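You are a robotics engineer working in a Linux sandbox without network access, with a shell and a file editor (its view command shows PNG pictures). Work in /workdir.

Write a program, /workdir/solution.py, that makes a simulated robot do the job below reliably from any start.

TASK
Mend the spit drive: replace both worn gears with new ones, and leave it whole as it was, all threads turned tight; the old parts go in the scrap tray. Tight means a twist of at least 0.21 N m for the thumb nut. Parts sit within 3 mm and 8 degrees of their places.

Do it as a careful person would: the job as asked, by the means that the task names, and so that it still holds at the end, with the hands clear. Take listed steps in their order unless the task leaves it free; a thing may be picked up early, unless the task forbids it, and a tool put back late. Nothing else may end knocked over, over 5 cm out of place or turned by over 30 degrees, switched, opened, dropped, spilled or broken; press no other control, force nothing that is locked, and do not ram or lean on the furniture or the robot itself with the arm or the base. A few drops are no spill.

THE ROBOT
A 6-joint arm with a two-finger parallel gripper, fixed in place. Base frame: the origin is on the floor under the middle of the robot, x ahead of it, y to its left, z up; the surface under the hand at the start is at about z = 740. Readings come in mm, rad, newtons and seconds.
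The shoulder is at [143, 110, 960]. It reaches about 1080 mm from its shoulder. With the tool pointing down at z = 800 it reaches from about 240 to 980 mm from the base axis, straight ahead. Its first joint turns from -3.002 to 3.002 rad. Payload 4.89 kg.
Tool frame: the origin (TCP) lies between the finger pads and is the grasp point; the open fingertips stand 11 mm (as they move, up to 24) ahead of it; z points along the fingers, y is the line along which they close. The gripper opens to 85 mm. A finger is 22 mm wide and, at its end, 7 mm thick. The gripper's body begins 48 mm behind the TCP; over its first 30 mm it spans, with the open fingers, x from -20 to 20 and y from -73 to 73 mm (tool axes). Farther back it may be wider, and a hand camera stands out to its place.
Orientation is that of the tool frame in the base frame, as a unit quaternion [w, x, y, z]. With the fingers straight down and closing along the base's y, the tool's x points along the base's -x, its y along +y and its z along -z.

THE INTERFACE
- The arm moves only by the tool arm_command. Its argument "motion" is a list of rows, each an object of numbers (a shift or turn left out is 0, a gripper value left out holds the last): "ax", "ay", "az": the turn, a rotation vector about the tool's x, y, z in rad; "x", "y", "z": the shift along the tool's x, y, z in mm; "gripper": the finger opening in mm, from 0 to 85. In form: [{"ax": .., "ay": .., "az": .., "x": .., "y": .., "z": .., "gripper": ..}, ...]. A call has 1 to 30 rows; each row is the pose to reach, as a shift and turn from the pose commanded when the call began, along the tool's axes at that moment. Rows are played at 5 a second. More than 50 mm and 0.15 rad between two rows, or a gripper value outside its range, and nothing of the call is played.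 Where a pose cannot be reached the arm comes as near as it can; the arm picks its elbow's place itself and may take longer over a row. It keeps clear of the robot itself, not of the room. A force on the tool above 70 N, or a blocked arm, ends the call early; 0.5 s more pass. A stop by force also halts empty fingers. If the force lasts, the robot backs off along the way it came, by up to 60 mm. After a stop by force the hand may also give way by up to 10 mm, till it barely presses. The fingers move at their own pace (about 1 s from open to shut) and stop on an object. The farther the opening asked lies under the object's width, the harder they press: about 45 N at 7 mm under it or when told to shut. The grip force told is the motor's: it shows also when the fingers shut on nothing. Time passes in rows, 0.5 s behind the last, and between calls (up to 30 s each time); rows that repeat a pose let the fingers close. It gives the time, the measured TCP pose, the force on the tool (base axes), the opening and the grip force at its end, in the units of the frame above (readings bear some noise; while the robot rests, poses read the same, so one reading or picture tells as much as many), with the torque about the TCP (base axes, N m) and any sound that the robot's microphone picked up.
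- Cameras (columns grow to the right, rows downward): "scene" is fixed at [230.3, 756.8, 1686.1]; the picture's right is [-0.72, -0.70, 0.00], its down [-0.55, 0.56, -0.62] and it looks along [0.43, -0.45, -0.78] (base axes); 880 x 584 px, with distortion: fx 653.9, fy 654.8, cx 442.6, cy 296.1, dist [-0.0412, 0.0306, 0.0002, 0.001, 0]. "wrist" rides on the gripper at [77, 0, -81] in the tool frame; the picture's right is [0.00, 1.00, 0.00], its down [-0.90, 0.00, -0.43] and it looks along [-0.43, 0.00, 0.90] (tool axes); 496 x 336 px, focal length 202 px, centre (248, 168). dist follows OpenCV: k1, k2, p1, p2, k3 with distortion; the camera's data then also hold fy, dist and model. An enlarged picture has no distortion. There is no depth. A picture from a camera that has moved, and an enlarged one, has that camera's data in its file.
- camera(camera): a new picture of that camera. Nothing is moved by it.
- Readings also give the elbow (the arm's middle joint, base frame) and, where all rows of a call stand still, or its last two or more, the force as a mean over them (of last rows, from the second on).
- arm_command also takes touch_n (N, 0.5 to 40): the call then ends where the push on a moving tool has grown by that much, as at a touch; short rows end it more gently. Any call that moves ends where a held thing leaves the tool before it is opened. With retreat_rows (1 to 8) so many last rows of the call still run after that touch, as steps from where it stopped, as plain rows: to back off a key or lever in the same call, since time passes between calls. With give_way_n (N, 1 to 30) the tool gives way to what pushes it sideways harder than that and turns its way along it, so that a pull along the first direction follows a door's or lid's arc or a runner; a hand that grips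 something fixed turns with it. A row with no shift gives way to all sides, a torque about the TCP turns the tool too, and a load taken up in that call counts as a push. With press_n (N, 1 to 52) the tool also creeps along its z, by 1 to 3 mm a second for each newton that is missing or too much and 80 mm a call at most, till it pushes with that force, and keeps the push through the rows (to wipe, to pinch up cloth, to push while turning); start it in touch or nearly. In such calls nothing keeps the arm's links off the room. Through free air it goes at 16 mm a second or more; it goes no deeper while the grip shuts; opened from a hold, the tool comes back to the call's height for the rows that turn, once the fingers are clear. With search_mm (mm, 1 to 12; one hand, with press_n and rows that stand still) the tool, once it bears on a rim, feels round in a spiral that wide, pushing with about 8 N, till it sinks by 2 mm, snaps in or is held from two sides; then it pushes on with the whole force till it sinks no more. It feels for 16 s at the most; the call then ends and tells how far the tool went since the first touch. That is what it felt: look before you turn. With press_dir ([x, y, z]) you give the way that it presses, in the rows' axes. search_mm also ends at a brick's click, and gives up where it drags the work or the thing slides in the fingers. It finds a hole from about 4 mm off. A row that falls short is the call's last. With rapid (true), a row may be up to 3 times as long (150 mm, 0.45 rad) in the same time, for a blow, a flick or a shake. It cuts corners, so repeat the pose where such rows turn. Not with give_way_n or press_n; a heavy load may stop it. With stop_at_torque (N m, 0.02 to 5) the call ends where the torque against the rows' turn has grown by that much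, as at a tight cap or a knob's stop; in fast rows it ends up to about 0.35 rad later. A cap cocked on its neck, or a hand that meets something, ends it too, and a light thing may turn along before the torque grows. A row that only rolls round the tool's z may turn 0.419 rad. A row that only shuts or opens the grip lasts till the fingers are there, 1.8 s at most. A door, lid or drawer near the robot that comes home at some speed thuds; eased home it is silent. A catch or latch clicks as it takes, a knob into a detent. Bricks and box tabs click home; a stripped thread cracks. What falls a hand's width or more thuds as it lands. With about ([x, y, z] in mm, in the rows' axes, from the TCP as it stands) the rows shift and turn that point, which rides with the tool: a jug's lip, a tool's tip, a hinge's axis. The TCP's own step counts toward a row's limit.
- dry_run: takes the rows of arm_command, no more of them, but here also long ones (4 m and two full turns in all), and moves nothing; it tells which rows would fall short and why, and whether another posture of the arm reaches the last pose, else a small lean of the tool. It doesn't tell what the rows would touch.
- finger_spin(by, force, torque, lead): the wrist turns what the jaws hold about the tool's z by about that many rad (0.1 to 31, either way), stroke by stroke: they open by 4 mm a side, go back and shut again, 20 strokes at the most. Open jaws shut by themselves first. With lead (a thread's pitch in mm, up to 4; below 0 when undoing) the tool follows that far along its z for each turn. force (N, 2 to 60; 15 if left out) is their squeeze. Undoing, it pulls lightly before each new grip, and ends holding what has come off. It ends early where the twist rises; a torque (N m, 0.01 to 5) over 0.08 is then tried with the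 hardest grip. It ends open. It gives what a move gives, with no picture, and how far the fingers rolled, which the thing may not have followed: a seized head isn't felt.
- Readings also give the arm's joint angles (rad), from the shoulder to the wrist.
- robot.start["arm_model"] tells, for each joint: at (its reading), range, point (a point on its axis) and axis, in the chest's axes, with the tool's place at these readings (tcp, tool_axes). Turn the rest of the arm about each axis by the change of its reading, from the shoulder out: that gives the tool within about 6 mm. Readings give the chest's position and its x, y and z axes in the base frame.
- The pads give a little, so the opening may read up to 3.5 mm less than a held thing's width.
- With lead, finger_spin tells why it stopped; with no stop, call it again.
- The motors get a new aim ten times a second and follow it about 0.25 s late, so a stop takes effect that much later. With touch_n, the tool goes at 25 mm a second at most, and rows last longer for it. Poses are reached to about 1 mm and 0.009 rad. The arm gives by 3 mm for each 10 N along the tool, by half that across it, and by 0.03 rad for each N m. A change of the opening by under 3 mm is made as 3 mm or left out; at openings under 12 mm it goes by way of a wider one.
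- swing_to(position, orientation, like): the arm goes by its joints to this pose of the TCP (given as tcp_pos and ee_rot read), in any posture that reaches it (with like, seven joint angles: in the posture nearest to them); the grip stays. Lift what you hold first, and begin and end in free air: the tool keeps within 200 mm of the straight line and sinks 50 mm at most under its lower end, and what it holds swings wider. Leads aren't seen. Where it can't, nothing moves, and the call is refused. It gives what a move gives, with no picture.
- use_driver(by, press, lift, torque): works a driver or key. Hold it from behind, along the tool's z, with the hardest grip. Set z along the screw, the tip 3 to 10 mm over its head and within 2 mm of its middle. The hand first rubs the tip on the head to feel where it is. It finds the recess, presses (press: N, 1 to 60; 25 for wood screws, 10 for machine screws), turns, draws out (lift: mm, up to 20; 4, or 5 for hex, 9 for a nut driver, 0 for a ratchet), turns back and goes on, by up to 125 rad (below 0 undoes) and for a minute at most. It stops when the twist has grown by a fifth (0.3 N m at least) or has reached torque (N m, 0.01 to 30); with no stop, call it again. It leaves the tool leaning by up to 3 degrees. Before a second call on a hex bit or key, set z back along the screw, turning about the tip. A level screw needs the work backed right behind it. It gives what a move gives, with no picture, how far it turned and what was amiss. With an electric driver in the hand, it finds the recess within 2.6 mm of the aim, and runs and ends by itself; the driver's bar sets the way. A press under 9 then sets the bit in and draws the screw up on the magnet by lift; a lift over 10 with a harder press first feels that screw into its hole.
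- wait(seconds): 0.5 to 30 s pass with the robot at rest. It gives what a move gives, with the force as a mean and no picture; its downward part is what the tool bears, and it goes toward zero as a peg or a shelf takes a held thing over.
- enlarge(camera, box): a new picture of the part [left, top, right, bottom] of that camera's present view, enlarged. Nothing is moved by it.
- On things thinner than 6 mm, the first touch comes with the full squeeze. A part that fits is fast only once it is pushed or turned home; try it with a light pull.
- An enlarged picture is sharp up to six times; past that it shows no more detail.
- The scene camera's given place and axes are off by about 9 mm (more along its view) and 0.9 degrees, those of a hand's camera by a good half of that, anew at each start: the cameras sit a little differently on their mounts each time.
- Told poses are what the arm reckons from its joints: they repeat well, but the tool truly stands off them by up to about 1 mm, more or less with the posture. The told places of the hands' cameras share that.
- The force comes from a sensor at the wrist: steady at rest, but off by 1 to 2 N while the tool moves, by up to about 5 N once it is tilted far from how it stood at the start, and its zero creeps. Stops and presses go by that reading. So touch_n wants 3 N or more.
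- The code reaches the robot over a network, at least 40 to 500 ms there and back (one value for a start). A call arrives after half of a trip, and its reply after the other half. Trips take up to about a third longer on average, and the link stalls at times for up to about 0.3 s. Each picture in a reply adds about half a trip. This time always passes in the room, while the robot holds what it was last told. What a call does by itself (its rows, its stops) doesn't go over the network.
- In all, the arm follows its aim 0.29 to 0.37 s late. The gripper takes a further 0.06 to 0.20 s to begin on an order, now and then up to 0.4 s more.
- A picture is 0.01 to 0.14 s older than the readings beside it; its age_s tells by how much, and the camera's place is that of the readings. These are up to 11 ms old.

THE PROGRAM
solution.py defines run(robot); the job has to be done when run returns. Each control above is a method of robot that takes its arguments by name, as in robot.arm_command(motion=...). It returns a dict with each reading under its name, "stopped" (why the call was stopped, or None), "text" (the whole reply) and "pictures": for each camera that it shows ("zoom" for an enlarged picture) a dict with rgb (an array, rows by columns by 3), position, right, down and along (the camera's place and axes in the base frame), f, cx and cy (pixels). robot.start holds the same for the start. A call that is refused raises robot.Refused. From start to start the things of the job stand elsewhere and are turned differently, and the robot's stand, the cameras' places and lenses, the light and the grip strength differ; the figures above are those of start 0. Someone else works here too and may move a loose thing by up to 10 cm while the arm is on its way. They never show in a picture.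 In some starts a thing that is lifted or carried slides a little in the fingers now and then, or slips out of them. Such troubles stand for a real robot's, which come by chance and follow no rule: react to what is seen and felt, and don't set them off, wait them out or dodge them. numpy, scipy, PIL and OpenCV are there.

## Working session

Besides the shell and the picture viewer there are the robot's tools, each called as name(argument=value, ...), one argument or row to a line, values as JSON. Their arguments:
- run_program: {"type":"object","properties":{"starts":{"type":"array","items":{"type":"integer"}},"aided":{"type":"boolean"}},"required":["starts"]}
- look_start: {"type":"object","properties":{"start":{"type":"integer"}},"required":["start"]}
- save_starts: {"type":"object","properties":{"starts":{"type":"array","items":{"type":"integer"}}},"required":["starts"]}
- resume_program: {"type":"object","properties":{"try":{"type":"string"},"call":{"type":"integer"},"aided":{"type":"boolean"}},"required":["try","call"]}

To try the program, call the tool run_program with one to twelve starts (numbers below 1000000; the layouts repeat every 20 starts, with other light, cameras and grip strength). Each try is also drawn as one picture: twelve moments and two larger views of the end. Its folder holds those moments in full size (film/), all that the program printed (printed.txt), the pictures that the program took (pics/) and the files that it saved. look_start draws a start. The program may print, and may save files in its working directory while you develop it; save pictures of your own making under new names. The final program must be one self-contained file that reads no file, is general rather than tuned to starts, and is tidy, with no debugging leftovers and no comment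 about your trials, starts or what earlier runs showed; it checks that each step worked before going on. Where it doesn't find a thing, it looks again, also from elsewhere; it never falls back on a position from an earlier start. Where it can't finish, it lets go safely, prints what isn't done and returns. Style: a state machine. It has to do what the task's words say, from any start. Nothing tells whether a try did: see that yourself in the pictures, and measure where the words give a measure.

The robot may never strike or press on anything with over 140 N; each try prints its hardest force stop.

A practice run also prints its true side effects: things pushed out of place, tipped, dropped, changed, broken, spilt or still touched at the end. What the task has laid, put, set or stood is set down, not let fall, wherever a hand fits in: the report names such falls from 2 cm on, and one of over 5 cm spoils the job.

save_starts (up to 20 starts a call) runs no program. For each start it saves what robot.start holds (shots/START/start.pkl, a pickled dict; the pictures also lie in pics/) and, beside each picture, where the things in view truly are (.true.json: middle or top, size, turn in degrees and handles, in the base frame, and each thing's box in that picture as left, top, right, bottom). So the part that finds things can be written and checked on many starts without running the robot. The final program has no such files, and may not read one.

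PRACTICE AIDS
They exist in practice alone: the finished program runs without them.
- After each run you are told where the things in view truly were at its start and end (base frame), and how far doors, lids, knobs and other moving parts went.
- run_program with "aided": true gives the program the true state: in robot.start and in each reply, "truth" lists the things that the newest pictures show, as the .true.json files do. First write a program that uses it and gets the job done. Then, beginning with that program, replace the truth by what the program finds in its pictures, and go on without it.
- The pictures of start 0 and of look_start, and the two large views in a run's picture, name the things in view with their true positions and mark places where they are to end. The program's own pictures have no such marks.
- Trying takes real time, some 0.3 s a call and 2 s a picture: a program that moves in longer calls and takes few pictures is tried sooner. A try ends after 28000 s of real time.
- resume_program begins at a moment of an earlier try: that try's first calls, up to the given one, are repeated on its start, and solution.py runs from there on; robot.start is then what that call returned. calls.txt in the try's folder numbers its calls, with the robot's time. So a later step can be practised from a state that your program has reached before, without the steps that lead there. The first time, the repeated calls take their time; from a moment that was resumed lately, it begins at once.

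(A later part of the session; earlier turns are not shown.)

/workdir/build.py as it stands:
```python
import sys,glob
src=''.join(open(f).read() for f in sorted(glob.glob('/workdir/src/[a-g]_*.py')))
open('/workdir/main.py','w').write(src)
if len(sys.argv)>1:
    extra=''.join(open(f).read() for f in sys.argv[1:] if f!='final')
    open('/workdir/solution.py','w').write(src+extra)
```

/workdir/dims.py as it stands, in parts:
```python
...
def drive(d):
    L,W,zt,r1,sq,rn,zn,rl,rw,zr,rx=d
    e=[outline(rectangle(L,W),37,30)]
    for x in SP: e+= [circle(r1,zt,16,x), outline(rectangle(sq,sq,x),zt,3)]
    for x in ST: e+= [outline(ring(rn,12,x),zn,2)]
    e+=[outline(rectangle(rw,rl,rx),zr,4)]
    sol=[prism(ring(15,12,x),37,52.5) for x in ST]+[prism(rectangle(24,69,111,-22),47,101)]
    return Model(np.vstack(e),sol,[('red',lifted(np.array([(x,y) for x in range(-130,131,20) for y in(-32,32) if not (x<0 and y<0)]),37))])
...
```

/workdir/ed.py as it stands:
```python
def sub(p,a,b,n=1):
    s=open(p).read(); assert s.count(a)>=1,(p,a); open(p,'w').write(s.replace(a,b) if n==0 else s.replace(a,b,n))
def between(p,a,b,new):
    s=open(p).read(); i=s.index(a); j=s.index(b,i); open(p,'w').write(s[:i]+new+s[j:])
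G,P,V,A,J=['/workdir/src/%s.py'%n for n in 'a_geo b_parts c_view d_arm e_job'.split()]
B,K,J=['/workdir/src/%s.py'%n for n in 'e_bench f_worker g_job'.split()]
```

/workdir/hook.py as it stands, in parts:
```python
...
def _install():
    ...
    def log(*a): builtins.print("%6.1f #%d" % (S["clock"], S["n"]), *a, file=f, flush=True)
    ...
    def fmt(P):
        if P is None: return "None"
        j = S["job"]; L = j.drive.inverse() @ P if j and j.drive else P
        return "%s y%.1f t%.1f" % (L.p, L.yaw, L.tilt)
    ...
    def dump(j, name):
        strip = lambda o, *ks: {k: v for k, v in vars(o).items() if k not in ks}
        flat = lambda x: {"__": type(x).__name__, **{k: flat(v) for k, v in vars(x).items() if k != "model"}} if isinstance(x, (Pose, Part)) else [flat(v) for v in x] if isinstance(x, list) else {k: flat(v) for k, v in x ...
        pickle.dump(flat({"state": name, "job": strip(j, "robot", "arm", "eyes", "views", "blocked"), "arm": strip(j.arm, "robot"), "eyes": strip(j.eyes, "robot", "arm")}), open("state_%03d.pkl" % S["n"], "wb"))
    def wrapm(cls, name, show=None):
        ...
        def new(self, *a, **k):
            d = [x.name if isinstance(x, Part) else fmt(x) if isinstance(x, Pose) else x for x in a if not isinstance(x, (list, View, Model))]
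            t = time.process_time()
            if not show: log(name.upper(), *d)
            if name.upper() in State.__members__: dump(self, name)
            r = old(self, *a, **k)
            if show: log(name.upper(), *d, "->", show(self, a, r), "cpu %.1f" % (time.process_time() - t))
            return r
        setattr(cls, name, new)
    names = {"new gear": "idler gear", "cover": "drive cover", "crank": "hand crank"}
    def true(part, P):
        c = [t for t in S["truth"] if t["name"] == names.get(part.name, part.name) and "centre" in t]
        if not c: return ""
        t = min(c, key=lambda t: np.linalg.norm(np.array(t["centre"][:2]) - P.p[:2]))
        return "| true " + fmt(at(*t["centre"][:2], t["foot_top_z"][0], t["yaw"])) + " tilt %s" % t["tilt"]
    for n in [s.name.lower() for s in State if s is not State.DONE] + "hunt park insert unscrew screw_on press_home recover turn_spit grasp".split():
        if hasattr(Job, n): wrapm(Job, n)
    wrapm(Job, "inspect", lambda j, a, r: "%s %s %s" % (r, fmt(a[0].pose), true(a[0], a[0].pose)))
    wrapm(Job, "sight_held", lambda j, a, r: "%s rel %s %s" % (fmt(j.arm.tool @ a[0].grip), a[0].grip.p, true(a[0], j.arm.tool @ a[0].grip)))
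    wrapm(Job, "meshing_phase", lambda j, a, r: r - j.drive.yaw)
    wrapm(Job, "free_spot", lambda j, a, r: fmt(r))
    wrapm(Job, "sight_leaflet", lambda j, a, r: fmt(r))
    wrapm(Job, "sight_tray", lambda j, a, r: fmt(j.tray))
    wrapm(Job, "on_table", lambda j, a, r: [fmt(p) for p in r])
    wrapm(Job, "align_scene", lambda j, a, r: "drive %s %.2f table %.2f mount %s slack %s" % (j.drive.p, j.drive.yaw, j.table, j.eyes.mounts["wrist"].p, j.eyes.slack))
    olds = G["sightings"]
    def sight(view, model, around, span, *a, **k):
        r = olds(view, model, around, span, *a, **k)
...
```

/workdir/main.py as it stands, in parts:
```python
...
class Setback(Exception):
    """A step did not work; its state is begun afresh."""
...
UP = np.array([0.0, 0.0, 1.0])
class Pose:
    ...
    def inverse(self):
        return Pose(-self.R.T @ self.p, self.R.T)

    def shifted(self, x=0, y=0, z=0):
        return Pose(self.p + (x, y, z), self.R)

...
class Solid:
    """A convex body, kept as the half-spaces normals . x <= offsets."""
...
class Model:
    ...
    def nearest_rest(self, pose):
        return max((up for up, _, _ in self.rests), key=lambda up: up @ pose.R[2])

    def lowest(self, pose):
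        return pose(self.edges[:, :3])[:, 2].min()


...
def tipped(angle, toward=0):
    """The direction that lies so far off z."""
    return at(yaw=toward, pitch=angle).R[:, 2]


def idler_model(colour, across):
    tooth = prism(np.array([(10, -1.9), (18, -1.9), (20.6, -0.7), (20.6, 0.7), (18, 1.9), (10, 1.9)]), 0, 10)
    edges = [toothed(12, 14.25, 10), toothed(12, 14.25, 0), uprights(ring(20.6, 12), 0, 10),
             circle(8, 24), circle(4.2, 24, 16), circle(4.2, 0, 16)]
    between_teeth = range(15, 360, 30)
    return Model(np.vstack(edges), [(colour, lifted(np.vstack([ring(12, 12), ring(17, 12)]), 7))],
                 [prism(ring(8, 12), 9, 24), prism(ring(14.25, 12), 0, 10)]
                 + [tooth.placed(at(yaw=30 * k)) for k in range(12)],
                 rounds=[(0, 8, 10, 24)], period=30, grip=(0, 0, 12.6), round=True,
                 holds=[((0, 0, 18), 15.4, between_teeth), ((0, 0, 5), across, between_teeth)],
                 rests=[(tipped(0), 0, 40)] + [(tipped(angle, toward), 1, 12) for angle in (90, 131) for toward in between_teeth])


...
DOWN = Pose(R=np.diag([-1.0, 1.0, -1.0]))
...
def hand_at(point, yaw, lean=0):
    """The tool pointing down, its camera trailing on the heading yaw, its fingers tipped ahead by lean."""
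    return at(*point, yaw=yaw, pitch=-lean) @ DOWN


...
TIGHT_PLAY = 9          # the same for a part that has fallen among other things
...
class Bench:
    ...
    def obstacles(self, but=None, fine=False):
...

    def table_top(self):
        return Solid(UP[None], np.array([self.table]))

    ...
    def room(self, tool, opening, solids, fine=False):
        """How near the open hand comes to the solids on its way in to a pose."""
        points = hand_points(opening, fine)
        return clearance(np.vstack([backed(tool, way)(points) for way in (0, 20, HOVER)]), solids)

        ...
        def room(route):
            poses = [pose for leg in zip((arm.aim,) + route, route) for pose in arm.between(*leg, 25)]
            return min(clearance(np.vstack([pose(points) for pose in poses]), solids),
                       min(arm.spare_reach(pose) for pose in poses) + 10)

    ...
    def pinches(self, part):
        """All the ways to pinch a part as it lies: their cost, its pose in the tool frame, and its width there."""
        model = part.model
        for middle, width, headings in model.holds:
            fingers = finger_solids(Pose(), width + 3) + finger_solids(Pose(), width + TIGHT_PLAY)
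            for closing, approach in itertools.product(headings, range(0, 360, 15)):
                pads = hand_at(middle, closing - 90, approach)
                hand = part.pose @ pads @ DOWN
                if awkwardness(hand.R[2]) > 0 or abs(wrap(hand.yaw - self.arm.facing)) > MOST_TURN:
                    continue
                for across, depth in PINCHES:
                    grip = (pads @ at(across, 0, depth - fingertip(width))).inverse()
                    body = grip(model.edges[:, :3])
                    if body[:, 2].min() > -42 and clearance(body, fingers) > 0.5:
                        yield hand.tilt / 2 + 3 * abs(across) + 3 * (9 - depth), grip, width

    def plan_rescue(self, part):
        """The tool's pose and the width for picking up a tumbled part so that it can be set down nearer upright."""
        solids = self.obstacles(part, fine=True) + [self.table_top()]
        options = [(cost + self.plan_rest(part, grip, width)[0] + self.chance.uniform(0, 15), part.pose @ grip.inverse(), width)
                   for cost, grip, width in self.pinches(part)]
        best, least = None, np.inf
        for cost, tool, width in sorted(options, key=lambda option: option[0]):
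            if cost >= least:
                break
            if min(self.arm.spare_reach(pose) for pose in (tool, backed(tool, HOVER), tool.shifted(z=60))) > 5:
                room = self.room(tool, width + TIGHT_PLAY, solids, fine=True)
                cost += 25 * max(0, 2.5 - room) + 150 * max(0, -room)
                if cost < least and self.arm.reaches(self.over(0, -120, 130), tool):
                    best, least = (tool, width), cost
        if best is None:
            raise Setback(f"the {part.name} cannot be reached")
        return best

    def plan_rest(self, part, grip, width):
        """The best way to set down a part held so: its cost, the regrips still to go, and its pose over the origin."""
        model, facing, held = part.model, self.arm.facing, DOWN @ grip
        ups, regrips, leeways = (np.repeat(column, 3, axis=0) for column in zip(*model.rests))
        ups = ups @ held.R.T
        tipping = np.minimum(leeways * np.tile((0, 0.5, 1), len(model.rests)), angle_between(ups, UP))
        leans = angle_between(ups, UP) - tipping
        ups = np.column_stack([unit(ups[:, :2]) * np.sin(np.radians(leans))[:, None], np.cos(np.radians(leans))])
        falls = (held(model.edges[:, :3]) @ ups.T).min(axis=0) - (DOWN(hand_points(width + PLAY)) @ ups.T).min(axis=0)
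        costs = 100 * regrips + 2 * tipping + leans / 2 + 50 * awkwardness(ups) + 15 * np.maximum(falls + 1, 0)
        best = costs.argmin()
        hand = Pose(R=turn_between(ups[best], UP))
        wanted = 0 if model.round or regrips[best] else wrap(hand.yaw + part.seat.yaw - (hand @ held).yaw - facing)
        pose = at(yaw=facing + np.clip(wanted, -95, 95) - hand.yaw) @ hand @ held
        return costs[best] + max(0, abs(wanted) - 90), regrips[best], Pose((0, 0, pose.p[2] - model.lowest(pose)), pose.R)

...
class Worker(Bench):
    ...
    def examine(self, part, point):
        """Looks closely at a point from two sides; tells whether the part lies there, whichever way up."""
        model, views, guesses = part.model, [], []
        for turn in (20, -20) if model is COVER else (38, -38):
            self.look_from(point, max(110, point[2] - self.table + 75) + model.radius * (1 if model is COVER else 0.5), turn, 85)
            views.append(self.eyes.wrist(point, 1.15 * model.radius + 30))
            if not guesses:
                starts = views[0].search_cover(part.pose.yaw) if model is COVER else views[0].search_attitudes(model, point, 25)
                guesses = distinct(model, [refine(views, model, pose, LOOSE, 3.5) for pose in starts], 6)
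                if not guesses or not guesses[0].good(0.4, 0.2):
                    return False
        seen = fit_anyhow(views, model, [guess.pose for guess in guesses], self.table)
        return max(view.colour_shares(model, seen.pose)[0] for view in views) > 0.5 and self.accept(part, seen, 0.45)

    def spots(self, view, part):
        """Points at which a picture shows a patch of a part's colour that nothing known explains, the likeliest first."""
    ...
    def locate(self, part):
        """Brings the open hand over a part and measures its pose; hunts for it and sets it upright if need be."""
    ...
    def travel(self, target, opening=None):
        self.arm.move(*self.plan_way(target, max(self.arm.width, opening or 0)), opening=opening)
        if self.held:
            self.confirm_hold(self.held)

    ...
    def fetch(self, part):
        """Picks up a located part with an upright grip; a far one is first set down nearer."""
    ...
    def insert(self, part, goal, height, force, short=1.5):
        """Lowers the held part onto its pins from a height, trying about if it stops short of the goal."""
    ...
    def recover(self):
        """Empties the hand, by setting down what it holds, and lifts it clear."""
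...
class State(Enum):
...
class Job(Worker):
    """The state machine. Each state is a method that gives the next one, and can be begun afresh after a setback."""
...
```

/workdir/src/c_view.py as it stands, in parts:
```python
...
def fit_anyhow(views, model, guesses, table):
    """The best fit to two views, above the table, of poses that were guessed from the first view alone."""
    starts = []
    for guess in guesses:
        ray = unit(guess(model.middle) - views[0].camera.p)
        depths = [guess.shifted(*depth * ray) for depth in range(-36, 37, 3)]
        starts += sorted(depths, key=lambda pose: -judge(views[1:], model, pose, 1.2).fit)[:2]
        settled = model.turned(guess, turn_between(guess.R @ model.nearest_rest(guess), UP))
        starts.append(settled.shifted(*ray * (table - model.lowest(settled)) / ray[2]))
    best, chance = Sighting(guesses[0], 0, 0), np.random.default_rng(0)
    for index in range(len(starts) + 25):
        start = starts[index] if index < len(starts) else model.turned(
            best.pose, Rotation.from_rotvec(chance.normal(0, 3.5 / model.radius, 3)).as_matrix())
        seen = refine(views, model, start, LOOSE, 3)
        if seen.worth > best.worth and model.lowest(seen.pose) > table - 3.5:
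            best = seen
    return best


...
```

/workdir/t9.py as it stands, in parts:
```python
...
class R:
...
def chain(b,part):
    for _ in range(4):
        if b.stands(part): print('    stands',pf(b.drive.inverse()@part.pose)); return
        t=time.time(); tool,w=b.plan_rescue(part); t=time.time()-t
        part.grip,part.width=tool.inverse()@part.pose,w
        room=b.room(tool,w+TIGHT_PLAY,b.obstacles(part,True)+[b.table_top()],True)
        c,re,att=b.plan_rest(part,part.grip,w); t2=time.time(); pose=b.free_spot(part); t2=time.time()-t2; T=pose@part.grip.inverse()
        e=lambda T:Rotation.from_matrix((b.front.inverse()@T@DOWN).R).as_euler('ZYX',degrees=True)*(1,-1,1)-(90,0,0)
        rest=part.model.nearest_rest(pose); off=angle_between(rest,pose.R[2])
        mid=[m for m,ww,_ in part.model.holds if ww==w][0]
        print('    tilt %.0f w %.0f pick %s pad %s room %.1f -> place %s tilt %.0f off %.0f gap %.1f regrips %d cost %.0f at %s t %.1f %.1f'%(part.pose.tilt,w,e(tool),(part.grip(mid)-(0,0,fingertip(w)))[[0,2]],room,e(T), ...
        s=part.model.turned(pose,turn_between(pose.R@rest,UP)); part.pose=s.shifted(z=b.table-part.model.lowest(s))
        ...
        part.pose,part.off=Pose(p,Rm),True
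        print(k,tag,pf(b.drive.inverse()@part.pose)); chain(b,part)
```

```bash
cd /workdir && cat > /tmp/e3.py <<'EOF'
import sys; sys.path.insert(0,'/workdir')
from ed import *
sub(P,"rests=[(tipped(0), 0, 40)] + [(tipped(angle, toward), 1, 12) for angle in (90, 131) for toward in between_teeth])",
"rests=[(tipped(0), 0, 51), (tipped(180), 2, 0)]\n                 + [(tipped(angle, toward), regrips, 0) for angle, regrips in ((90, 1), (131, 2)) for toward in between_teeth])")
sub(P,"return max((up for up, _, _ in self.rests), key=lambda up: up @ pose.R[2])","return max(self.rests, key=lambda rest: rest[0] @ pose.R[2])")
sub(V,"model.nearest_rest(guess), UP","model.nearest_rest(guess)[0], UP")
sub(B,"range(0, 360, 15)):\n                pads","range(0, 360, 10)):\n                pads")
between(B,"        solids = self.obstacles(part, fine=True) + [self.table_top()]\n        options","        best, least","""        solids, options = self.obstacles(part, fine=True) + [self.table_top(-1.3)], []
        for cost, grip, width in self.pinches(part):
            rest_cost, regrips, _ = self.plan_rest(part, grip, width)
            futile = regrips > 0 and regrips >= part.model.nearest_rest(part.pose)[1]
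            options.append((cost + rest_cost + 150 * futile + self.chance.uniform(0, 15), part.pose @ grip.inverse(), width))
""")
sub(B,"    def table_top(self):\n        return Solid(UP[None], np.array([self.table]))","    def table_top(self, rise=0):\n        return Solid(UP[None], np.array([self.table + rise]))")
sub(B,"np.repeat(column, 3, axis=0)","np.repeat(column, 4, axis=0)")
sub(B,"np.tile((0, 0.5, 1), len(model.rests))","np.tile(np.linspace(0, 1, 4), len(model.rests))")
sub(B,"100 * regrips + 2 * tipping","100 * regrips + 1.5 * tipping")
sub(K,"""        seen = fit_anyhow(views, model, [guess.pose for guess in guesses], self.table)
""","""        seen = fit_anyhow(views, model, [guess.pose for guess in guesses], self.table)
        if model.lowest(seen.pose) < self.table + 2:
            seen.pose = seen.pose.shifted(z=self.table - model.lowest(seen.pose))
""")
sub('t9.py',"part.model.nearest_rest(pose);","part.model.nearest_rest(pose)[0];")
sub('t9.py',"        print(k,tag,pf(b.drive.inverse()@part.pose)); chain(b,part)","        for g in b.new: g.lost=g is not part\n        if part.model.lowest(part.pose)<b.table+2: part.pose=part.pose.shifted(z=b.table-part.model.lowest(part.pose))\n        if part.pose.tilt>5: print(k,tag,pf(b.drive.inverse()@part.pose)); chain(b,part)")
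EOF
python3 /tmp/e3.py; python3 build.py; python3 t9.py crank nut gear
```

```text
1 crank [ 53.4 -75.    3.2] y-24.5 t15.7
    stands [ 53.4 -75.    3.2] y-24.5 t15.7
10 crank [198.5 -74.2  13.5] y-126.3 t91.5
    tilt 91 w 18 pick [-106.5   11.5    4. ] pad [-0. -5.] room 1.1 -> place [-47.4 -56.6  26.2] tilt 25 off 20 gap -8.6 regrips 0 cost 60 at [180. -90.] t 1.0 0.0
    stands [173.5 -91.4   3.3] y14.8 t16.0
11 crank [ 136.6 -206.7   13.1] y-102.2 t91.7
    tilt 92 w 18 pick [ 54.8 -51.6   5.4] pad [-8. -3.] room 3.7 -> place [-85.5  32.4  16.4] tilt 15 off 7 gap -8.6 regrips 0 cost 28 at [ 140. -210.] t 0.8 0.0
    stands [ 141.9 -208.7    3.3] y15.1 t16.0
16 crank [  33.  -179.7   14.9] y68.2 t92.2
    tilt 92 w 18 pick [-268.3   12.2    5. ] pad [ 0. -5.] room 0.8 -> place [-47.4 -56.6  26.2] tilt 25 off 20 gap -8.6 regrips 0 cost 60 at [  40. -170.] t 0.9 0.0
    stands [  33.5 -171.4    3.3] y14.8 t16.0
17 crank [165.  -39.8  56.7] y135.9 t175.1
    tilt 175 w 24 pick [48.5 32.  -5.2] pad [ 5. -5.] room 4.5 -> place [  0.  -49.9  -5.5] tilt 100 off 10 gap -2.3 regrips 1 cost 140 at [ 100. -170.] t 0.8 0.0
    tilt 90 w 18 pick [ 5.6 10.  -4.1] pad [ 0. -5.] room 1.0 -> place [ 77.4 -56.6 -26.2] tilt 25 off 20 gap -8.6 regrips 0 cost 60 at [ 100. -170.] t 0.7 0.0
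    stands [ 106.3 -168.     3.3] y15.2 t16.0
18 crank [ 129.3 -228.4   22.5] y11.5 t147.6
    tilt 148 w 18 pick [-18.5 -42.2  32.7] pad [-5. -5.] room 1.6 -> place [ 25.   10.5 -21.5] tilt 98 off 15 gap -0.7 regrips 1 cost 139 at [ 120. -190.] t 0.8 0.1
    tilt 90 w 18 pick [  9.9 -59.8  -8. ] pad [-8. -3.] room 2.8 -> place [-265.    28.7  -18.3] tilt 16 off 0 gap -7.0 regrips 0 cost 41 at [ 120. -110.] t 0.7 0.1
    stands [ 120.  -110.     3.3] y-4.0 t16.0
19 crank [ 134.1 -220.6   11.9] y127.6 t90.3
    tilt 90 w 18 pick [-53.2 -60.1  -6.6] pad [-8. -3.] room 3.5 -> place [-265.    28.7  -18.3] tilt 16 off 0 gap -7.0 regrips 0 cost 41 at [ 140. -210.] t 0.8 0.0
    stands [ 140.  -210.     3.3] y-4.0 t16.0
9 crank [  66.8 -103.7   11.9] y-123.0 t88.2
    tilt 88 w 18 pick [ 27.5 -38.1  -4.5] pad [-8. -3.] room 4.6 -> place [-265.    35.7  -15.6] tilt 18 off 13 gap -9.2 regrips 0 cost 66 at [  60. -110.] t 0.8 0.0
    stands [  55.7 -108.4    3.3] y-7.5 t16.0
10 nut1 [130.8 -48.2  14.9] y44.9 t90.6
    tilt 91 w 29 pick [-112.1  -59.1   19.4] pad [-0. -5.] room -1.6 -> place [-0. 30.  0.] tilt 0 off 0 gap -1.9 regrips 0 cost 15 at [140. -90.] t 3.2 0.0
    stands [140. -90.   0.] y-105.0 t0.0
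11 nut1 [  -1.6 -104.4   16.1] y-106.0 t179.7
    tilt 180 w 29 pick [59.1 30.3 -0.1] pad [ 8. -3.] room 2.1 -> place [  0. -48.   0.] tilt 102 off 12 gap 0.0 regrips 1 cost 157 at [ -60. -170.] t 2.3 0.0
    tilt 90 w 29 pick [-0. 30.  0.] pad [ 0. -9.] room 1.9 -> place [  0. -35.   0.] tilt 25 off 25 gap -0.3 regrips 0 cost 66 at [ -60. -170.] t 0.3 0.0
    stands [ -60.  -173.4    0. ] y165.0 t0.0
18 nut0 [-266.7   45.1   16.1] y-60.0 t179.7
    tilt 180 w 29 pick [-104.6  -50.1    0.4] pad [-8. -3.] room 1.5 -> place [ 0. 36.  0.] tilt 94 off 4 gap -2.4 regrips 1 cost 124 at [-320.  -70.] t 1.4 0.0
    tilt 90 w 29 pick [  0. -30.   0.] pad [ 0. -9.] room 1.9 -> place [ 0. 35.  0.] tilt 25 off 25 gap -0.3 regrips 0 cost 66 at [-320.  -70.] t 0.3 0.0
    stands [-320.   -66.6    0. ] y-45.0 t0.0
9 nut0 [-215.3  -68.    16.1] y-109.8 t179.6
    tilt 180 w 29 pick [-64.3 -49.9   0.6] pad [-8. -3.] room 1.5 -> place [ 0. 36.  0.] tilt 94 off 4 gap -2.4 regrips 1 cost 124 at [-220. -250.] t 1.2 0.1
    tilt 90 w 29 pick [  0. -60.   0.] pad [-0. -5.] room 2.6 -> place [ 0. 30.  0.] tilt 0 off 0 gap -1.9 regrips 0 cost 15 at [-220. -250.] t 0.3 0.0
    stands [-220. -250.    0.] y45.0 t0.0
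9 nut1 [-196.5  -77.5   14.8] y-58.3 t90.1
    tilt 90 w 29 pick [-52.4  29.8  -9.7] pad [-0. -5.] room 1.8 -> place [ -0.  -51.7   0. ] tilt 8 off 8 gap -0.5 regrips 0 cost 46 at [-160. -170.] t 0.4 0.0
    stands [-160.  -171.2    0. ] y75.0 t0.0
10 gear0 [-31.  118.3  21.7] y-130.8 t130.5
    tilt 130 w 40 pick [-75.4  -4.9  22.8] pad [-0. -5.] room 1.8 -> place [ -0. -50.   0.] tilt 90 off 0 gap -9.9 regrips 1 cost 125 at [ -40. -170.] t 1.4 0.0
    tilt 90 w 40 pick [-0. 30.  0.] pad [-0. -5.] room 11.3 -> place [ -0. -43.   0.] tilt 17 off 17 gap -1.4 regrips 0 cost 47 at [ -40. -170.] t 0.6 0.0
    stands [ -40.  -173.5    0. ] y75.0 t0.0
10 gear1 [ -44.4 -192.    21.7] y37.7 t130.6
    tilt 131 w 40 pick [-29.1 -60.6   0.6] pad [-0. -9.] room 4.6 -> place [ 0. 36.  0.] tilt 34 off 34 gap -3.7 regrips 0 cost 69 at [ -40. -190.] t 0.9 0.0
    stands [ -40.  -183.3    0. ] y-75.0 t0.0
18 gear0 [50.5 16.1 46.4] y-108.2 t27.7
    tilt 28 w 15 pick [-64.4  -8.8 -28.1] pad [ 0. -5.] room 5.1 -> place [ -0. -10.   0.] tilt 0 off 0 gap -11.8 regrips 0 cost 5 at [  60. -110.] t 1.0 0.0
    stands [  60. -110.    0.] y-45.0 t0.0
19 gear1 [-19.6 -75.8  21.8] y-84.4 t131.2
    tilt 131 w 40 pick [-15.5   1.2  -1. ] pad [ 0. -9.] room 9.6 -> place [ -0. -40.   0.] tilt 90 off 0 gap -8.0 regrips 1 cost 120 at [ -20. -170.] t 0.9 0.0
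    tilt 90 w 40 pick [-0. 30.  0.] pad [ 0. -5.] room 11.3 -> place [  0. -43.   0.] tilt 17 off 17 gap -1.4 regrips 0 cost 47 at [ -20. -170.] t 0.6 0.0
    stands [ -20.  -173.5    0. ] y75.0 t0.0
```

```bash
cd /workdir && cat > /tmp/e4.py <<'EOF'
import sys; sys.path.insert(0,'/workdir')
from ed import *
sub('hook.py','"hunt park insert unscrew screw_on press_home recover turn_spit grasp"','"hunt park insert unscrew screw_on press_home recover turn_spit grasp set_upright"')
sub('hook.py','''    wrapm(Job, "meshing_phase"''','''    wrapm(Job, "examine", lambda j, a, r: "at %s %s %s %s" % (j.drive.inverse()(a[1]), r, fmt(a[0].pose), true(a[0], a[0].pose)))
    wrapm(Job, "spots", lambda j, a, r: [j.drive.inverse()(p) for p in r])
    def euler(j, T): return Rotation.from_matrix((j.front.inverse() @ T @ DOWN).R).as_euler("ZYX", degrees=True) * (1, -1, 1) - (90, 0, 0)
    wrapm(Job, "plan_rescue", lambda j, a, r: "%s w %s euler %s room %.1f" % (fmt(r[0] @ DOWN), r[1], euler(j, r[0]), j.room(r[0], r[1] + TIGHT_PLAY, j.obstacles(a[0], True) + [j.table_top()], True)))
    olda = G["fit_anyhow"]
    def anyhow(*a):
        r = olda(*a); log("      anyhow fit %.2f shown %.2f" % (r.fit, r.shown), fmt(r.pose)); return r
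    G["fit_anyhow"] = anyhow
    oldd = G["distinct"]
    def dist(*a):
        r = oldd(*a); log("      guesses", [(round(float(s.fit), 2), round(float(s.pose.tilt))) for s in r]); return r
    G["distinct"] = dist
    wrapm(Job, "meshing_phase"''')
sub('hook.py','if not isinstance(x, (list, View, Model))]','if not isinstance(x, (list, View, Model, np.ndarray))]')
sub('hook.py','"views", "blocked")','"views", "blocked", "chance")')
EOF
python3 /tmp/e4.py; cat > exp3.py <<'EOF'


def _exp():
    import random
    def exercise(j, part, kind):
        try:
            j.locate(part); j.fetch(part)
            if kind == "lean":
                P = hand_at(j.front((random.uniform(-100, 100), -190, random.uniform(80, 110) + 40 * (part is j.crank))), j.arm.facing + random.uniform(-60, 60), -random.uniform(35, 60))
            elif kind == "drive":
                P = hand_at(j.drive((random.uniform(-150, 100), random.uniform(-60, 20), 111)), j.arm.facing)
            j.travel(P)
            log("DROP", part.name, kind, fmt(j.arm.aim @ part.grip))
            j.arm.grip(part.width + 10); j.arm.grip(0)
            raise Setback("injected slip")
        except Setback as e:
            log("X", e); j.recover()
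        for _ in range(3):
            try:
                j.locate(part); print("recovered", part.name, kind); return
            except Setback as e:
                print("X2", e); j.recover()
    old = Job.pull_crank
    def go(j):
        random.seed(int(abs(j.drive.p[0]) * 100))
        old(j)
        exercise(j, j.crank, "drive")
        exercise(j, j.new[0], "lean")
        exercise(j, j.crank, "lean")
        return State.DONE
    Job.pull_crank = go
_exp()
EOF
python3 build.py hook.py exp3.py; python3 -c "import solution"
```

```text
(no output)
```

run_program(
  starts=[15,16,18,19],
  aided=true,
)

```text
start 15: the program ran to its end; ended at 1449 s after 392 calls; force stops 0; side effects: none; picture: runs/020_start15/film.png
truly, at the start (base frame, mm): spit gear middle [635.0, 355.0, 770.0], turned -90.0 degrees; spit gear middle [635.0, 271.0, 770.0], turned -90.0 degrees; spit gear middle [635.0, 187.0, 770.0], turned -90.0 degrees; idler gear middle [724.0, 570.0, 752.0], turned -176.0 degrees; idler gear middle [488.0, 365.0, 752.0], turned -109.0 degrees; crank gear middle [634.0, 145.0, 773.0], turned -75.0 degrees; drive cover middle [635.0, 250.0, 787.0], turned -90.0 degrees; thumb nut middle [635.0, 404.0, 785.0], turned -90.0 degrees; thumb nut middle [635.0, 96.0, 785.0], turned -90.0 degrees; hand crank middle [611.0, 139.0, 814.0], turned -75.0 degrees; scrap tray top [600.0, -55.0, 744.0], turned -90.0 degrees
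truly, at the end (base frame, mm): spit gear middle [635.0, 355.0, 770.0], turned -90.0 degrees; spit gear middle [635.0, 271.0, 770.0], turned -90.0 degrees; spit gear middle [635.0, 187.0, 770.0], turned -90.0 degrees; idler gear middle [724.0, 570.0, 752.0], turned -176.0 degrees; idler gear middle [420.0, 368.0, 752.0], turned -163.0 degrees; crank gear middle [635.0, 145.0, 773.0], turned -78.0 degrees; drive cover middle [635.0, 250.0, 787.0], turned -90.0 degrees; thumb nut middle [635.0, 404.0, 785.0], turned -90.0 degrees; thumb nut middle [635.0, 96.0, 785.0], turned -90.0 degrees; hand crank middle [376.0, 242.0, 762.0], turned -73.0 degrees; scrap tray top [600.0, -55.0, 744.0], turned -90.0 degrees; scrap tray middle [600.0, -55.0, 755.0], turned -90.0 degrees
423 X2 the crank is nowhere to be seen
730 X2 the crank is nowhere to be seen
1007 X2 the crank is nowhere to be seen
1046 recovered new gear lean
1447 recovered crank lean
1449 The spit drive is mended.

start 16: the program ran to its end; ended at 1528 s after 443 calls; force stops 0; side effects: spit crank on the floor; picture: runs/020_start16/film.png
truly, at the start (base frame, mm): spit gear middle [635.0, 355.0, 770.0], turned -90.0 degrees; spit gear middle [635.0, 271.0, 770.0], turned -90.0 degrees; spit gear middle [635.0, 187.0, 770.0], turned -90.0 degrees; idler gear middle [483.0, 352.0, 752.0], turned 5.0 degrees; idler gear middle [642.0, 561.0, 752.0], turned 82.0 degrees; crank gear middle [634.0, 145.0, 773.0], turned -75.0 degrees; drive cover middle [635.0, 250.0, 787.0], turned -90.0 degrees; thumb nut middle [635.0, 404.0, 785.0], turned -90.0 degrees; thumb nut middle [635.0, 96.0, 785.0], turned -90.0 degrees; hand crank middle [611.0, 139.0, 814.0], turned -75.0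 degrees; scrap tray top [600.0, -55.0, 744.0], turned -90.0 degrees; scrap tray middle [600.0, -55.0, 755.0], turned -90.0 degrees
truly, at the end (base frame, mm): spit gear middle [635.0, 355.0, 770.0], turned -90.0 degrees; spit gear middle [635.0, 271.0, 770.0], turned -90.0 degrees; spit gear middle [635.0, 187.0, 770.0], turned -90.0 degrees; idler gear middle [430.0, 329.0, 752.0], turned -36.0 degrees; idler gear middle [642.0, 561.0, 752.0], turned 82.0 degrees; crank gear middle [635.0, 145.0, 773.0], turned -79.0 degrees; drive cover middle [635.0, 250.0, 787.0], turned -90.0 degrees; thumb nut middle [635.0, 404.0, 785.0], turned -90.0 degrees; thumb nut middle [635.0, 96.0, 785.0], turned -90.0 degrees; scrap tray top [600.0, -55.0, 744.0], turned -90.0 degrees; leaflet middle [829.0, 293.0, 873.0], turned -91.0 degrees; scrap tray middle [600.0, -55.0, 755.0], turned -90.0 degrees
449 X2 the crank is nowhere to be seen
484 recovered crank drive
520 recovered new gear lean
894 X2 the crank is nowhere to be seen
1207 X2 the crank is nowhere to be seen
1521 X2 the crank is nowhere to be seen
1528 The spit drive is mended.

start 18: the program ran to its end; ended at 1160 s after 314 calls; force stops 0; side effects: spit crank on the floor; picture: runs/020_start18/film.png
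truly, at the start (base frame, mm): spit gear middle [635.0, 355.0, 770.0], turned -90.0 degrees; spit gear middle [635.0, 271.0, 770.0], turned -90.0 degrees; spit gear middle [635.0, 187.0, 770.0], turned -90.0 degrees; idler gear middle [696.0, 439.0, 752.0], turned 81.0 degrees; idler gear middle [368.0, 361.0, 752.0], turned -86.0 degrees; crank gear middle [634.0, 145.0, 773.0], turned -75.0 degrees; drive cover middle [635.0, 250.0, 787.0], turned -90.0 degrees; thumb nut middle [635.0, 404.0, 785.0], turned -90.0 degrees; thumb nut middle [635.0, 96.0, 785.0], turned -90.0 degrees; hand crank middle [611.0, 139.0, 814.0], turned -75.0 degrees; scrap tray top [600.0, -55.0, 744.0], turned -90.0 degrees; scrap tray middle [600.0, -55.0, 755.0], turned -90.0 degrees; leaflet middle [863.0, 232.0, 873.0], turned -90.0 degrees
truly, at the end (base frame, mm): spit gear middle [635.0, 355.0, 770.0], turned -90.0 degrees; spit gear middle [635.0, 271.0, 770.0], turned -90.0 degrees; spit gear middle [635.0, 187.0, 770.0], turned -90.0 degrees; idler gear middle [426.0, 145.0, 752.0], turned 105.0 degrees; idler gear middle [342.0, 385.0, 752.0], turned -72.0 degrees; crank gear middle [635.0, 145.0, 773.0], turned -78.0 degrees; drive cover middle [635.0, 250.0, 787.0], turned -90.0 degrees; thumb nut middle [635.0, 404.0, 785.0], turned -90.0 degrees; thumb nut middle [635.0, 96.0, 785.0], turned -90.0 degrees; scrap tray top [600.0, -55.0, 744.0], turned -90.0 degrees; scrap tray middle [600.0, -55.0, 755.0], turned -90.0 degrees
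135 recovered crank drive
176 recovered new gear lean
553 X2 the crank is nowhere to be seen
852 X2 the crank is nowhere to be seen
1146 X2 the crank is nowhere to be seen
1160 The spit drive is mended.

start 19: the program ran to its end; ended at 874 s after 325 calls; force stops 0; side effects: none; picture: runs/020_start19/film.png
truly, at the start (base frame, mm): spit gear middle [735.0, 405.0, 770.0], turned -90.0 degrees; spit gear middle [735.0, 321.0, 770.0], turned -90.0 degrees; spit gear middle [735.0, 237.0, 770.0], turned -90.0 degrees; idler gear middle [750.0, 553.0, 752.0], turned -10.0 degrees; idler gear middle [602.0, 339.0, 752.0], turned -156.0 degrees; crank gear middle [734.0, 195.0, 773.0], turned -75.0 degrees; drive cover middle [735.0, 300.0, 787.0], turned -90.0 degrees; thumb nut middle [735.0, 454.0, 785.0], turned -90.0 degrees; thumb nut middle [735.0, 146.0, 785.0], turned -90.0 degrees; hand crank middle [711.0, 189.0, 814.0], turned -75.0 degrees; scrap tray top [700.0, -5.0, 744.0], turned -90.0 degrees
truly, at the end (base frame, mm): spit gear middle [735.0, 405.0, 770.0], turned -90.0 degrees; spit gear middle [735.0, 321.0, 770.0], turned -90.0 degrees; spit gear middle [735.0, 237.0, 770.0], turned -90.0 degrees; idler gear middle [750.0, 553.0, 752.0], turned -10.0 degrees; idler gear middle [378.0, 323.0, 752.0], turned 85.0 degrees; crank gear middle [735.0, 195.0, 773.0], turned -78.0 degrees; drive cover middle [735.0, 300.0, 787.0], turned -90.0 degrees; thumb nut middle [735.0, 454.0, 785.0], turned -90.0 degrees; thumb nut middle [735.0, 146.0, 785.0], turned -90.0 degrees; hand crank middle [617.0, 315.0, 762.0], turned -75.0 degrees; scrap tray top [700.0, -5.0, 744.0], turned -90.0 degrees; scrap tray middle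 [700.0, -5.0, 755.0], turned -90.0 degrees
324 X2 the crank is nowhere to be seen
431 X2 things are in the way of the crank
636 recovered crank drive
764 recovered new gear lean
871 recovered crank lean
874 The spit drive is mended.
```

```bash
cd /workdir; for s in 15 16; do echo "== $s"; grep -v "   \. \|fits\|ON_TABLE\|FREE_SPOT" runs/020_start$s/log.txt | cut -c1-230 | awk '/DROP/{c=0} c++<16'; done
```

```text
== 15
   0.0 #0 FIND_DRIVE
   0.0 #1 MEASURE_DRIVE
  30.8 #16 ALIGN_SCENE -> drive [634.8 249.5 738.9] -90.12 table 738.90 mount [0.3 3.6 8.7] slack [ 0.5 -0.5  0.3] cpu 2.0
  30.8 #16 TAKE_STOCK
  30.8 #16 SIGHT_LEAFLET -> [-55.7 200.7   0. ] y7.1 t0.0 cpu 1.9
  30.8 #16 HUNT new gear
  62.1 #18 SPOTS new gear -> [array([-319.5,   89.6,   10. ]), array([-183. ,  113.3,   12.1]), array([-98.7, 123.3,  12.3])] cpu 0.2
  65.8 #20       guesses [(0.81, 0), (0.78, 179), (0.39, 158), (0.38, 17), (0.37, 131), (0.3, 96)]
  71.2 #22       anyhow fit 0.75 shown 0.61 [-320.1   88.7    0.2] y-26.3 t0.4
  71.2 #22 EXAMINE new gear -> at [-319.5   89.6   10. ] True [-320.1   88.7    0.1] y-26.3 t0.4 | true [-320.7   88.5    1.1] y-85.9 t0.0 tilt 0 cpu 4.6
  71.2 #22 PULL_CRANK
  77.0 #24 INSPECT crank -> True [105.4  -1.2  47.5] y15.0 t1.5 | true [110.5 -23.6  48.1] y15.1 t0.0 tilt 2 cpu 0.2
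  77.0 #24 GRASP crank
  85.1 #28 PARK crank
  95.8 #36 INSPECT crank -> True [  -0.  -270.6    3. ] y15.3 t15.7 | true [   7.1 -297.8  -10.9] y15.1 t0.0 tilt 16 cpu 0.2
  95.8 #36 GRASP crank
 105.3 #41 DROP crank drive [ 86.1 -43.   84.4] y0.0 t0.1
 107.8 #43 X injected slip
 107.8 #43 RECOVER
 110.7 #45 HUNT crank
 112.0 #47 SPOTS crank -> [array([273.6, -48.2,  12.4]), array([ -96.8, -141.5,   26.7]), array([356.1, -43.6,  14. ])] cpu 0.2
 114.5 #49       guesses [(0.51, 110), (0.49, 109), (0.47, 110), (0.44, 113), (0.41, 109), (0.39, 113)]
 128.2 #51       anyhow fit 0.00 shown 0.00 [241.1 -56.8  26.4] y-8.7 t110.2
 128.2 #51 EXAMINE crank -> at [273.6 -48.2  12.4] False [ 86.1 -43.   84.4] y0.0 t0.1 | true [ 31.7 -90.8  -2.9] y13.1 t0.0 tilt 90 cpu 12.1
 133.2 #53       guesses [(0.28, 76), (0.23, 105), (0.23, 83), (0.21, 43), (0.18, 69), (0.18, 106)]
 133.2 #53 EXAMINE crank -> at [ -96.8 -141.5   26.7] False [ 86.1 -43.   84.4] y0.0 t0.1 | true [ 31.7 -90.8  -2.9] y13.1 t0.0 tilt 90 cpu 9.2
 145.8 #55       guesses [(0.46, 85), (0.42, 118), (0.38, 104), (0.37, 125), (0.34, 81), (0.34, 148)]
 159.8 #57       anyhow fit 0.00 shown 0.00 [357.4 -84.   32. ] y-179.3 t85.2
 159.8 #57 EXAMINE crank -> at [356.1 -43.6  14. ] False [ 86.1 -43.   84.4] y0.0 t0.1 | true [ 31.7 -90.8  -2.9] y13.1 t0.0 tilt 90 cpu 12.4
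 165.8 #59 SPOTS crank -> [array([-651.3,   23.6,   10. ]), array([-641.1,  -76.3,   10. ]), array([-631. , -131.3,   10. ])] cpu 0.2
 168.7 #61       guesses [(0.39, 88), (0.36, 88), (0.34, 155), (0.35, 87), (0.34, 9), (0.32, 88)]
 168.7 #61 EXAMINE crank -> at [-651.3   23.6   10. ] False [ 86.1 -43.   84.4] y0.0 t0.1 | true [ 31.7 -90.8  -2.9] y13.1 t0.0 tilt 90 cpu 10.6
1024.3 #263 DROP new gear lean [-117.1 -209.5   64.4] y-42.3 t52.7
1027.0 #265 X injected slip
1027.0 #265 RECOVER
1030.1 #267 HUNT new gear
1033.1 #269 SPOTS new gear -> [array([-117. , -214.6,   10. ]), array([-232.7,  105.2,   10. ]), array([-182.7,  110.3,   10. ])] cpu 0.1
1035.8 #271       guesses [(0.84, 1), (0.78, 179), (0.44, 163), (0.41, 17), (0.34, 147), (0.33, 176)]
1041.0 #273       anyhow fit 0.85 shown 0.61 [-117.9 -214.7    0.9] y-72.9 t0.2
1041.0 #273 EXAMINE new gear -> at [-117.8 -213.6   12. ] True [-117.9 -214.7    0.1] y-72.9 t0.2 | true [-118.1 -215.1    1.1] y-72.9 t0.0 tilt 0 cpu 4.3
1045.7 #275 INSPECT new gear -> True [-118.1 -214.5    0. ] y-72.9 t0.0 | true [-118.1 -215.1    1.1] y-72.9 t0.0 tilt 0 cpu 0.2
1045.7 #275 PRINT recovered new gear lean
1045.7 #275 HUNT crank
1048.6 #277 SPOTS crank -> [array([274.7, -48.2,  12.4]), array([355. , -19.7,  16. ]), array([ 11.5, -78.2,  10. ])] cpu 0.2
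1051.1 #279       guesses [(0.47, 110), (0.46, 113), (0.46, 111), (0.46, 111), (0.45, 112), (0.45, 114)]
1063.0 #281       anyhow fit 0.00 shown 0.00 [234.5 -67.3  10.3] y-77.7 t110.0
1063.0 #281 EXAMINE crank -> at [274.7 -48.2  12.4] False [ 86.1 -43.   84.4] y0.0 t0.1 | true [ 31.7 -90.8  -2.9] y13.1 t0.0 tilt 90 cpu 10.1
1067.7 #283       guesses [(0.44, 114), (0.43, 114), (0.39, 122), (0.39, 114), (0.36, 120), (0.36, 117)]
== 16
   0.0 #0 FIND_DRIVE
   0.0 #1 MEASURE_DRIVE
  32.5 #16 ALIGN_SCENE -> drive [634.6 249.6 739.4] -90.08 table 739.40 mount [-1.2 -4.4  4.3] slack [-0.3 -0.5  0.4] cpu 2.1
  32.5 #16 TAKE_STOCK
  32.5 #16 SIGHT_LEAFLET -> [-43.5 167.3   0. ] y-0.6 t0.0 cpu 2.0
  32.5 #16 PULL_CRANK
  63.9 #18 INSPECT crank -> True [105.7  -1.8  47.7] y13.8 t1.8 | true [110.7 -23.5  47.6] y15.1 t0.0 tilt 2 cpu 0.2
  63.9 #18 GRASP crank
  71.6 #22 PARK crank
  81.9 #30 INSPECT crank -> True [ -60.7 -229.2    3.6] y14.9 t16.8 | true [ -53.  -257.7  -11.4] y15.1 t0.0 tilt 16 cpu 0.2
  81.9 #30 GRASP crank
  91.0 #35 DROP crank drive [-18.1 -33.8  84.3] y-0.0 t0.1
  93.9 #37 X injected slip
  93.9 #37 RECOVER
  96.9 #39 HUNT crank
  98.3 #41 SPOTS crank -> [array([ -85.3, -149. ,   32.8]), array([247.7, -23.8,  40.4]), array([-291.5,    2.7,   19.6])] cpu 0.2
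 100.8 #43       guesses [(0.64, 95), (0.58, 80), (0.55, 98), (0.49, 98), (0.5, 99), (0.49, 99)]
 113.0 #45       anyhow fit 0.66 shown 0.64 [ -82.8 -185.9   12.2] y108.5 t90.0
 113.0 #45 EXAMINE crank -> at [ -85.3 -149.    32.8] True [ -82.8 -185.9   12. ] y108.5 t90.0 | true [ -65.1 -156.7   -3.4] y108.1 t0.0 tilt 90 cpu 10.7
 113.0 #45 SET_UPRIGHT crank
 113.0 #51 PLAN_RESCUE crank -> [ -61.8 -127.4   28.9] y-163.4 t20.3 w 17.6 euler [-253.4   19.9    4. ] room 1.0 cpu 1.1
 121.4 #52 GRASP crank [ -61.8 -127.4   28.9] y16.6 t159.7 17.6
 130.5 #56 PARK crank
 143.7 #63 HUNT crank
 146.8 #65 SPOTS crank -> [array([ -53.5, -238.6,   10. ]), array([-100.1, -170.6,   30.5]), array([247. , -82.2,  39.5])] cpu 0.2
 149.3 #67       guesses [(0.66, 27), (0.51, 150), (0.47, 30), (0.47, 171), (0.45, 131), (0.41, 45)]
 161.7 #69       anyhow fit 0.00 shown 0.00 [ -64.1 -225.4   -2.4] y18.3 t26.8
 495.8 #154 DROP new gear lean [ -89.8 -204.7   56.2] y-52.1 t46.3
 498.2 #156 X injected slip
 498.2 #156 RECOVER
 501.7 #158 HUNT new gear
 504.6 #160 SPOTS new gear -> [array([ -78.4, -203.3,   10. ]), array([-233.8,   96.5,   10. ]), array([ 0.8, 40.6, 46.9])] cpu 0.2
 507.6 #162       guesses [(0.86, 0), (0.73, 180), (0.35, 18), (0.34, 165), (0.33, 175), (0.3, 45)]
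 513.2 #164       anyhow fit 0.89 shown 0.60 [ -78.9 -205.2    0.3] y-65.5 t0.2
 513.2 #164 EXAMINE new gear -> at [ -78.6 -204.8   12. ] True [ -78.9 -205.2    0.1] y-65.5 t0.2 | true [ -79.1 -204.8    0.6] y54.1 t0.0 tilt 0 cpu 5.2
 519.9 #166 INSPECT new gear -> True [ -78.8 -205.1    0. ] y-65.5 t0.0 | true [ -79.1 -204.8    0.6] y54.1 t0.0 tilt 0 cpu 0.2
 519.9 #166 PRINT recovered new gear lean
 519.9 #166 SET_UPRIGHT crank
 519.9 #168 PLAN_RESCUE crank -> [ -43.9 -283.1   40.4] y105.2 t4.3 w 17.6 euler [15.2 -4.2 -0.1] room 15.5 cpu 0.9
 522.9 #169 GRASP crank [ -43.9 -283.1   40.4] y-74.8 t175.7 17.6
 531.9 #173 PARK crank
 539.6 #179 HUNT crank
 541.3 #181 SPOTS crank -> [array([ -18.2, -279.2,   10. ]), array([ -33.1, -394.2,   10. ]), array([ -88.1, -394.3,   10. ])] cpu 0.2
 572.3 #192 DROP crank lean [ -33.3 -208.9  108. ] y7.5 t45.7
 574.9 #194 X injected slip
 574.9 #194 RECOVER
 577.6 #196 HUNT crank
 579.9 #198 SPOTS crank -> [array([ -73.2, -215. ,   32.6]), array([246.8, -74.9,  39.6]), array([-296.9,  -14.1,   19.9])] cpu 0.2
 582.4 #200       guesses [(0.27, 74), (0.27, 68), (0.21, 105), (0.2, 113), (0.23, 147), (0.2, 110)]
 582.4 #200 EXAMINE crank -> at [ -73.2 -215.    32.6] False [ -33.3 -208.9  108. ] y7.5 t45.7 | true [ -13.4 -710.7 -743.4] y85.1 t0.0 tilt 90 cpu 9.9
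 595.1 #202       guesses [(0.49, 78), (0.36, 73), (0.34, 77), (0.35, 73), (0.33, 74), (0.33, 74)]
 607.8 #204       anyhow fit 0.00 shown 0.00 [261.4 -79.   14.5] y2.8 t77.6
 607.8 #204 EXAMINE crank -> at [246.8 -74.9  39.6] False [ -33.3 -208.9  108. ] y7.5 t45.7 | true [ -13.4 -710.7 -743.4] y85.1 t0.0 tilt 90 cpu 11.1
 613.3 #206       guesses [(0.3, 38), (0.25, 111), (0.24, 115), (0.2, 114), (0.21, 56), (0.19, 133)]
 613.3 #206 EXAMINE crank -> at [-296.9  -14.1   19.9] False [ -33.3 -208.9  108. ] y7.5 t45.7 | true [ -13.4 -710.7 -743.4] y85.1 t0.0 tilt 90 cpu 8.9
 624.5 #208 SPOTS crank -> [array([-678.8,   30.7,   10. ]), array([-638.7,  -94.3,   10. ]), array([-679. ,  150.7,   10. ])] cpu 0.2
 627.3 #210       guesses [(0.4, 89), (0.37, 88), (0.37, 88), (0.37, 88), (0.36, 89), (0.29, 168)]
 627.3 #210 EXAMINE crank -> at [-678.8   30.7   10. ] False [ -33.3 -208.9  108. ] y7.5 t45.7 | true [ -13.4 -710.7 -743.4] y85.1 t0.0 tilt 90 cpu 11.4
 640.1 #212       guesses [(0.47, 58), (0.36, 129), (0.33, 58), (0.32, 113), (0.31, 129), (0.29, 133)]
```

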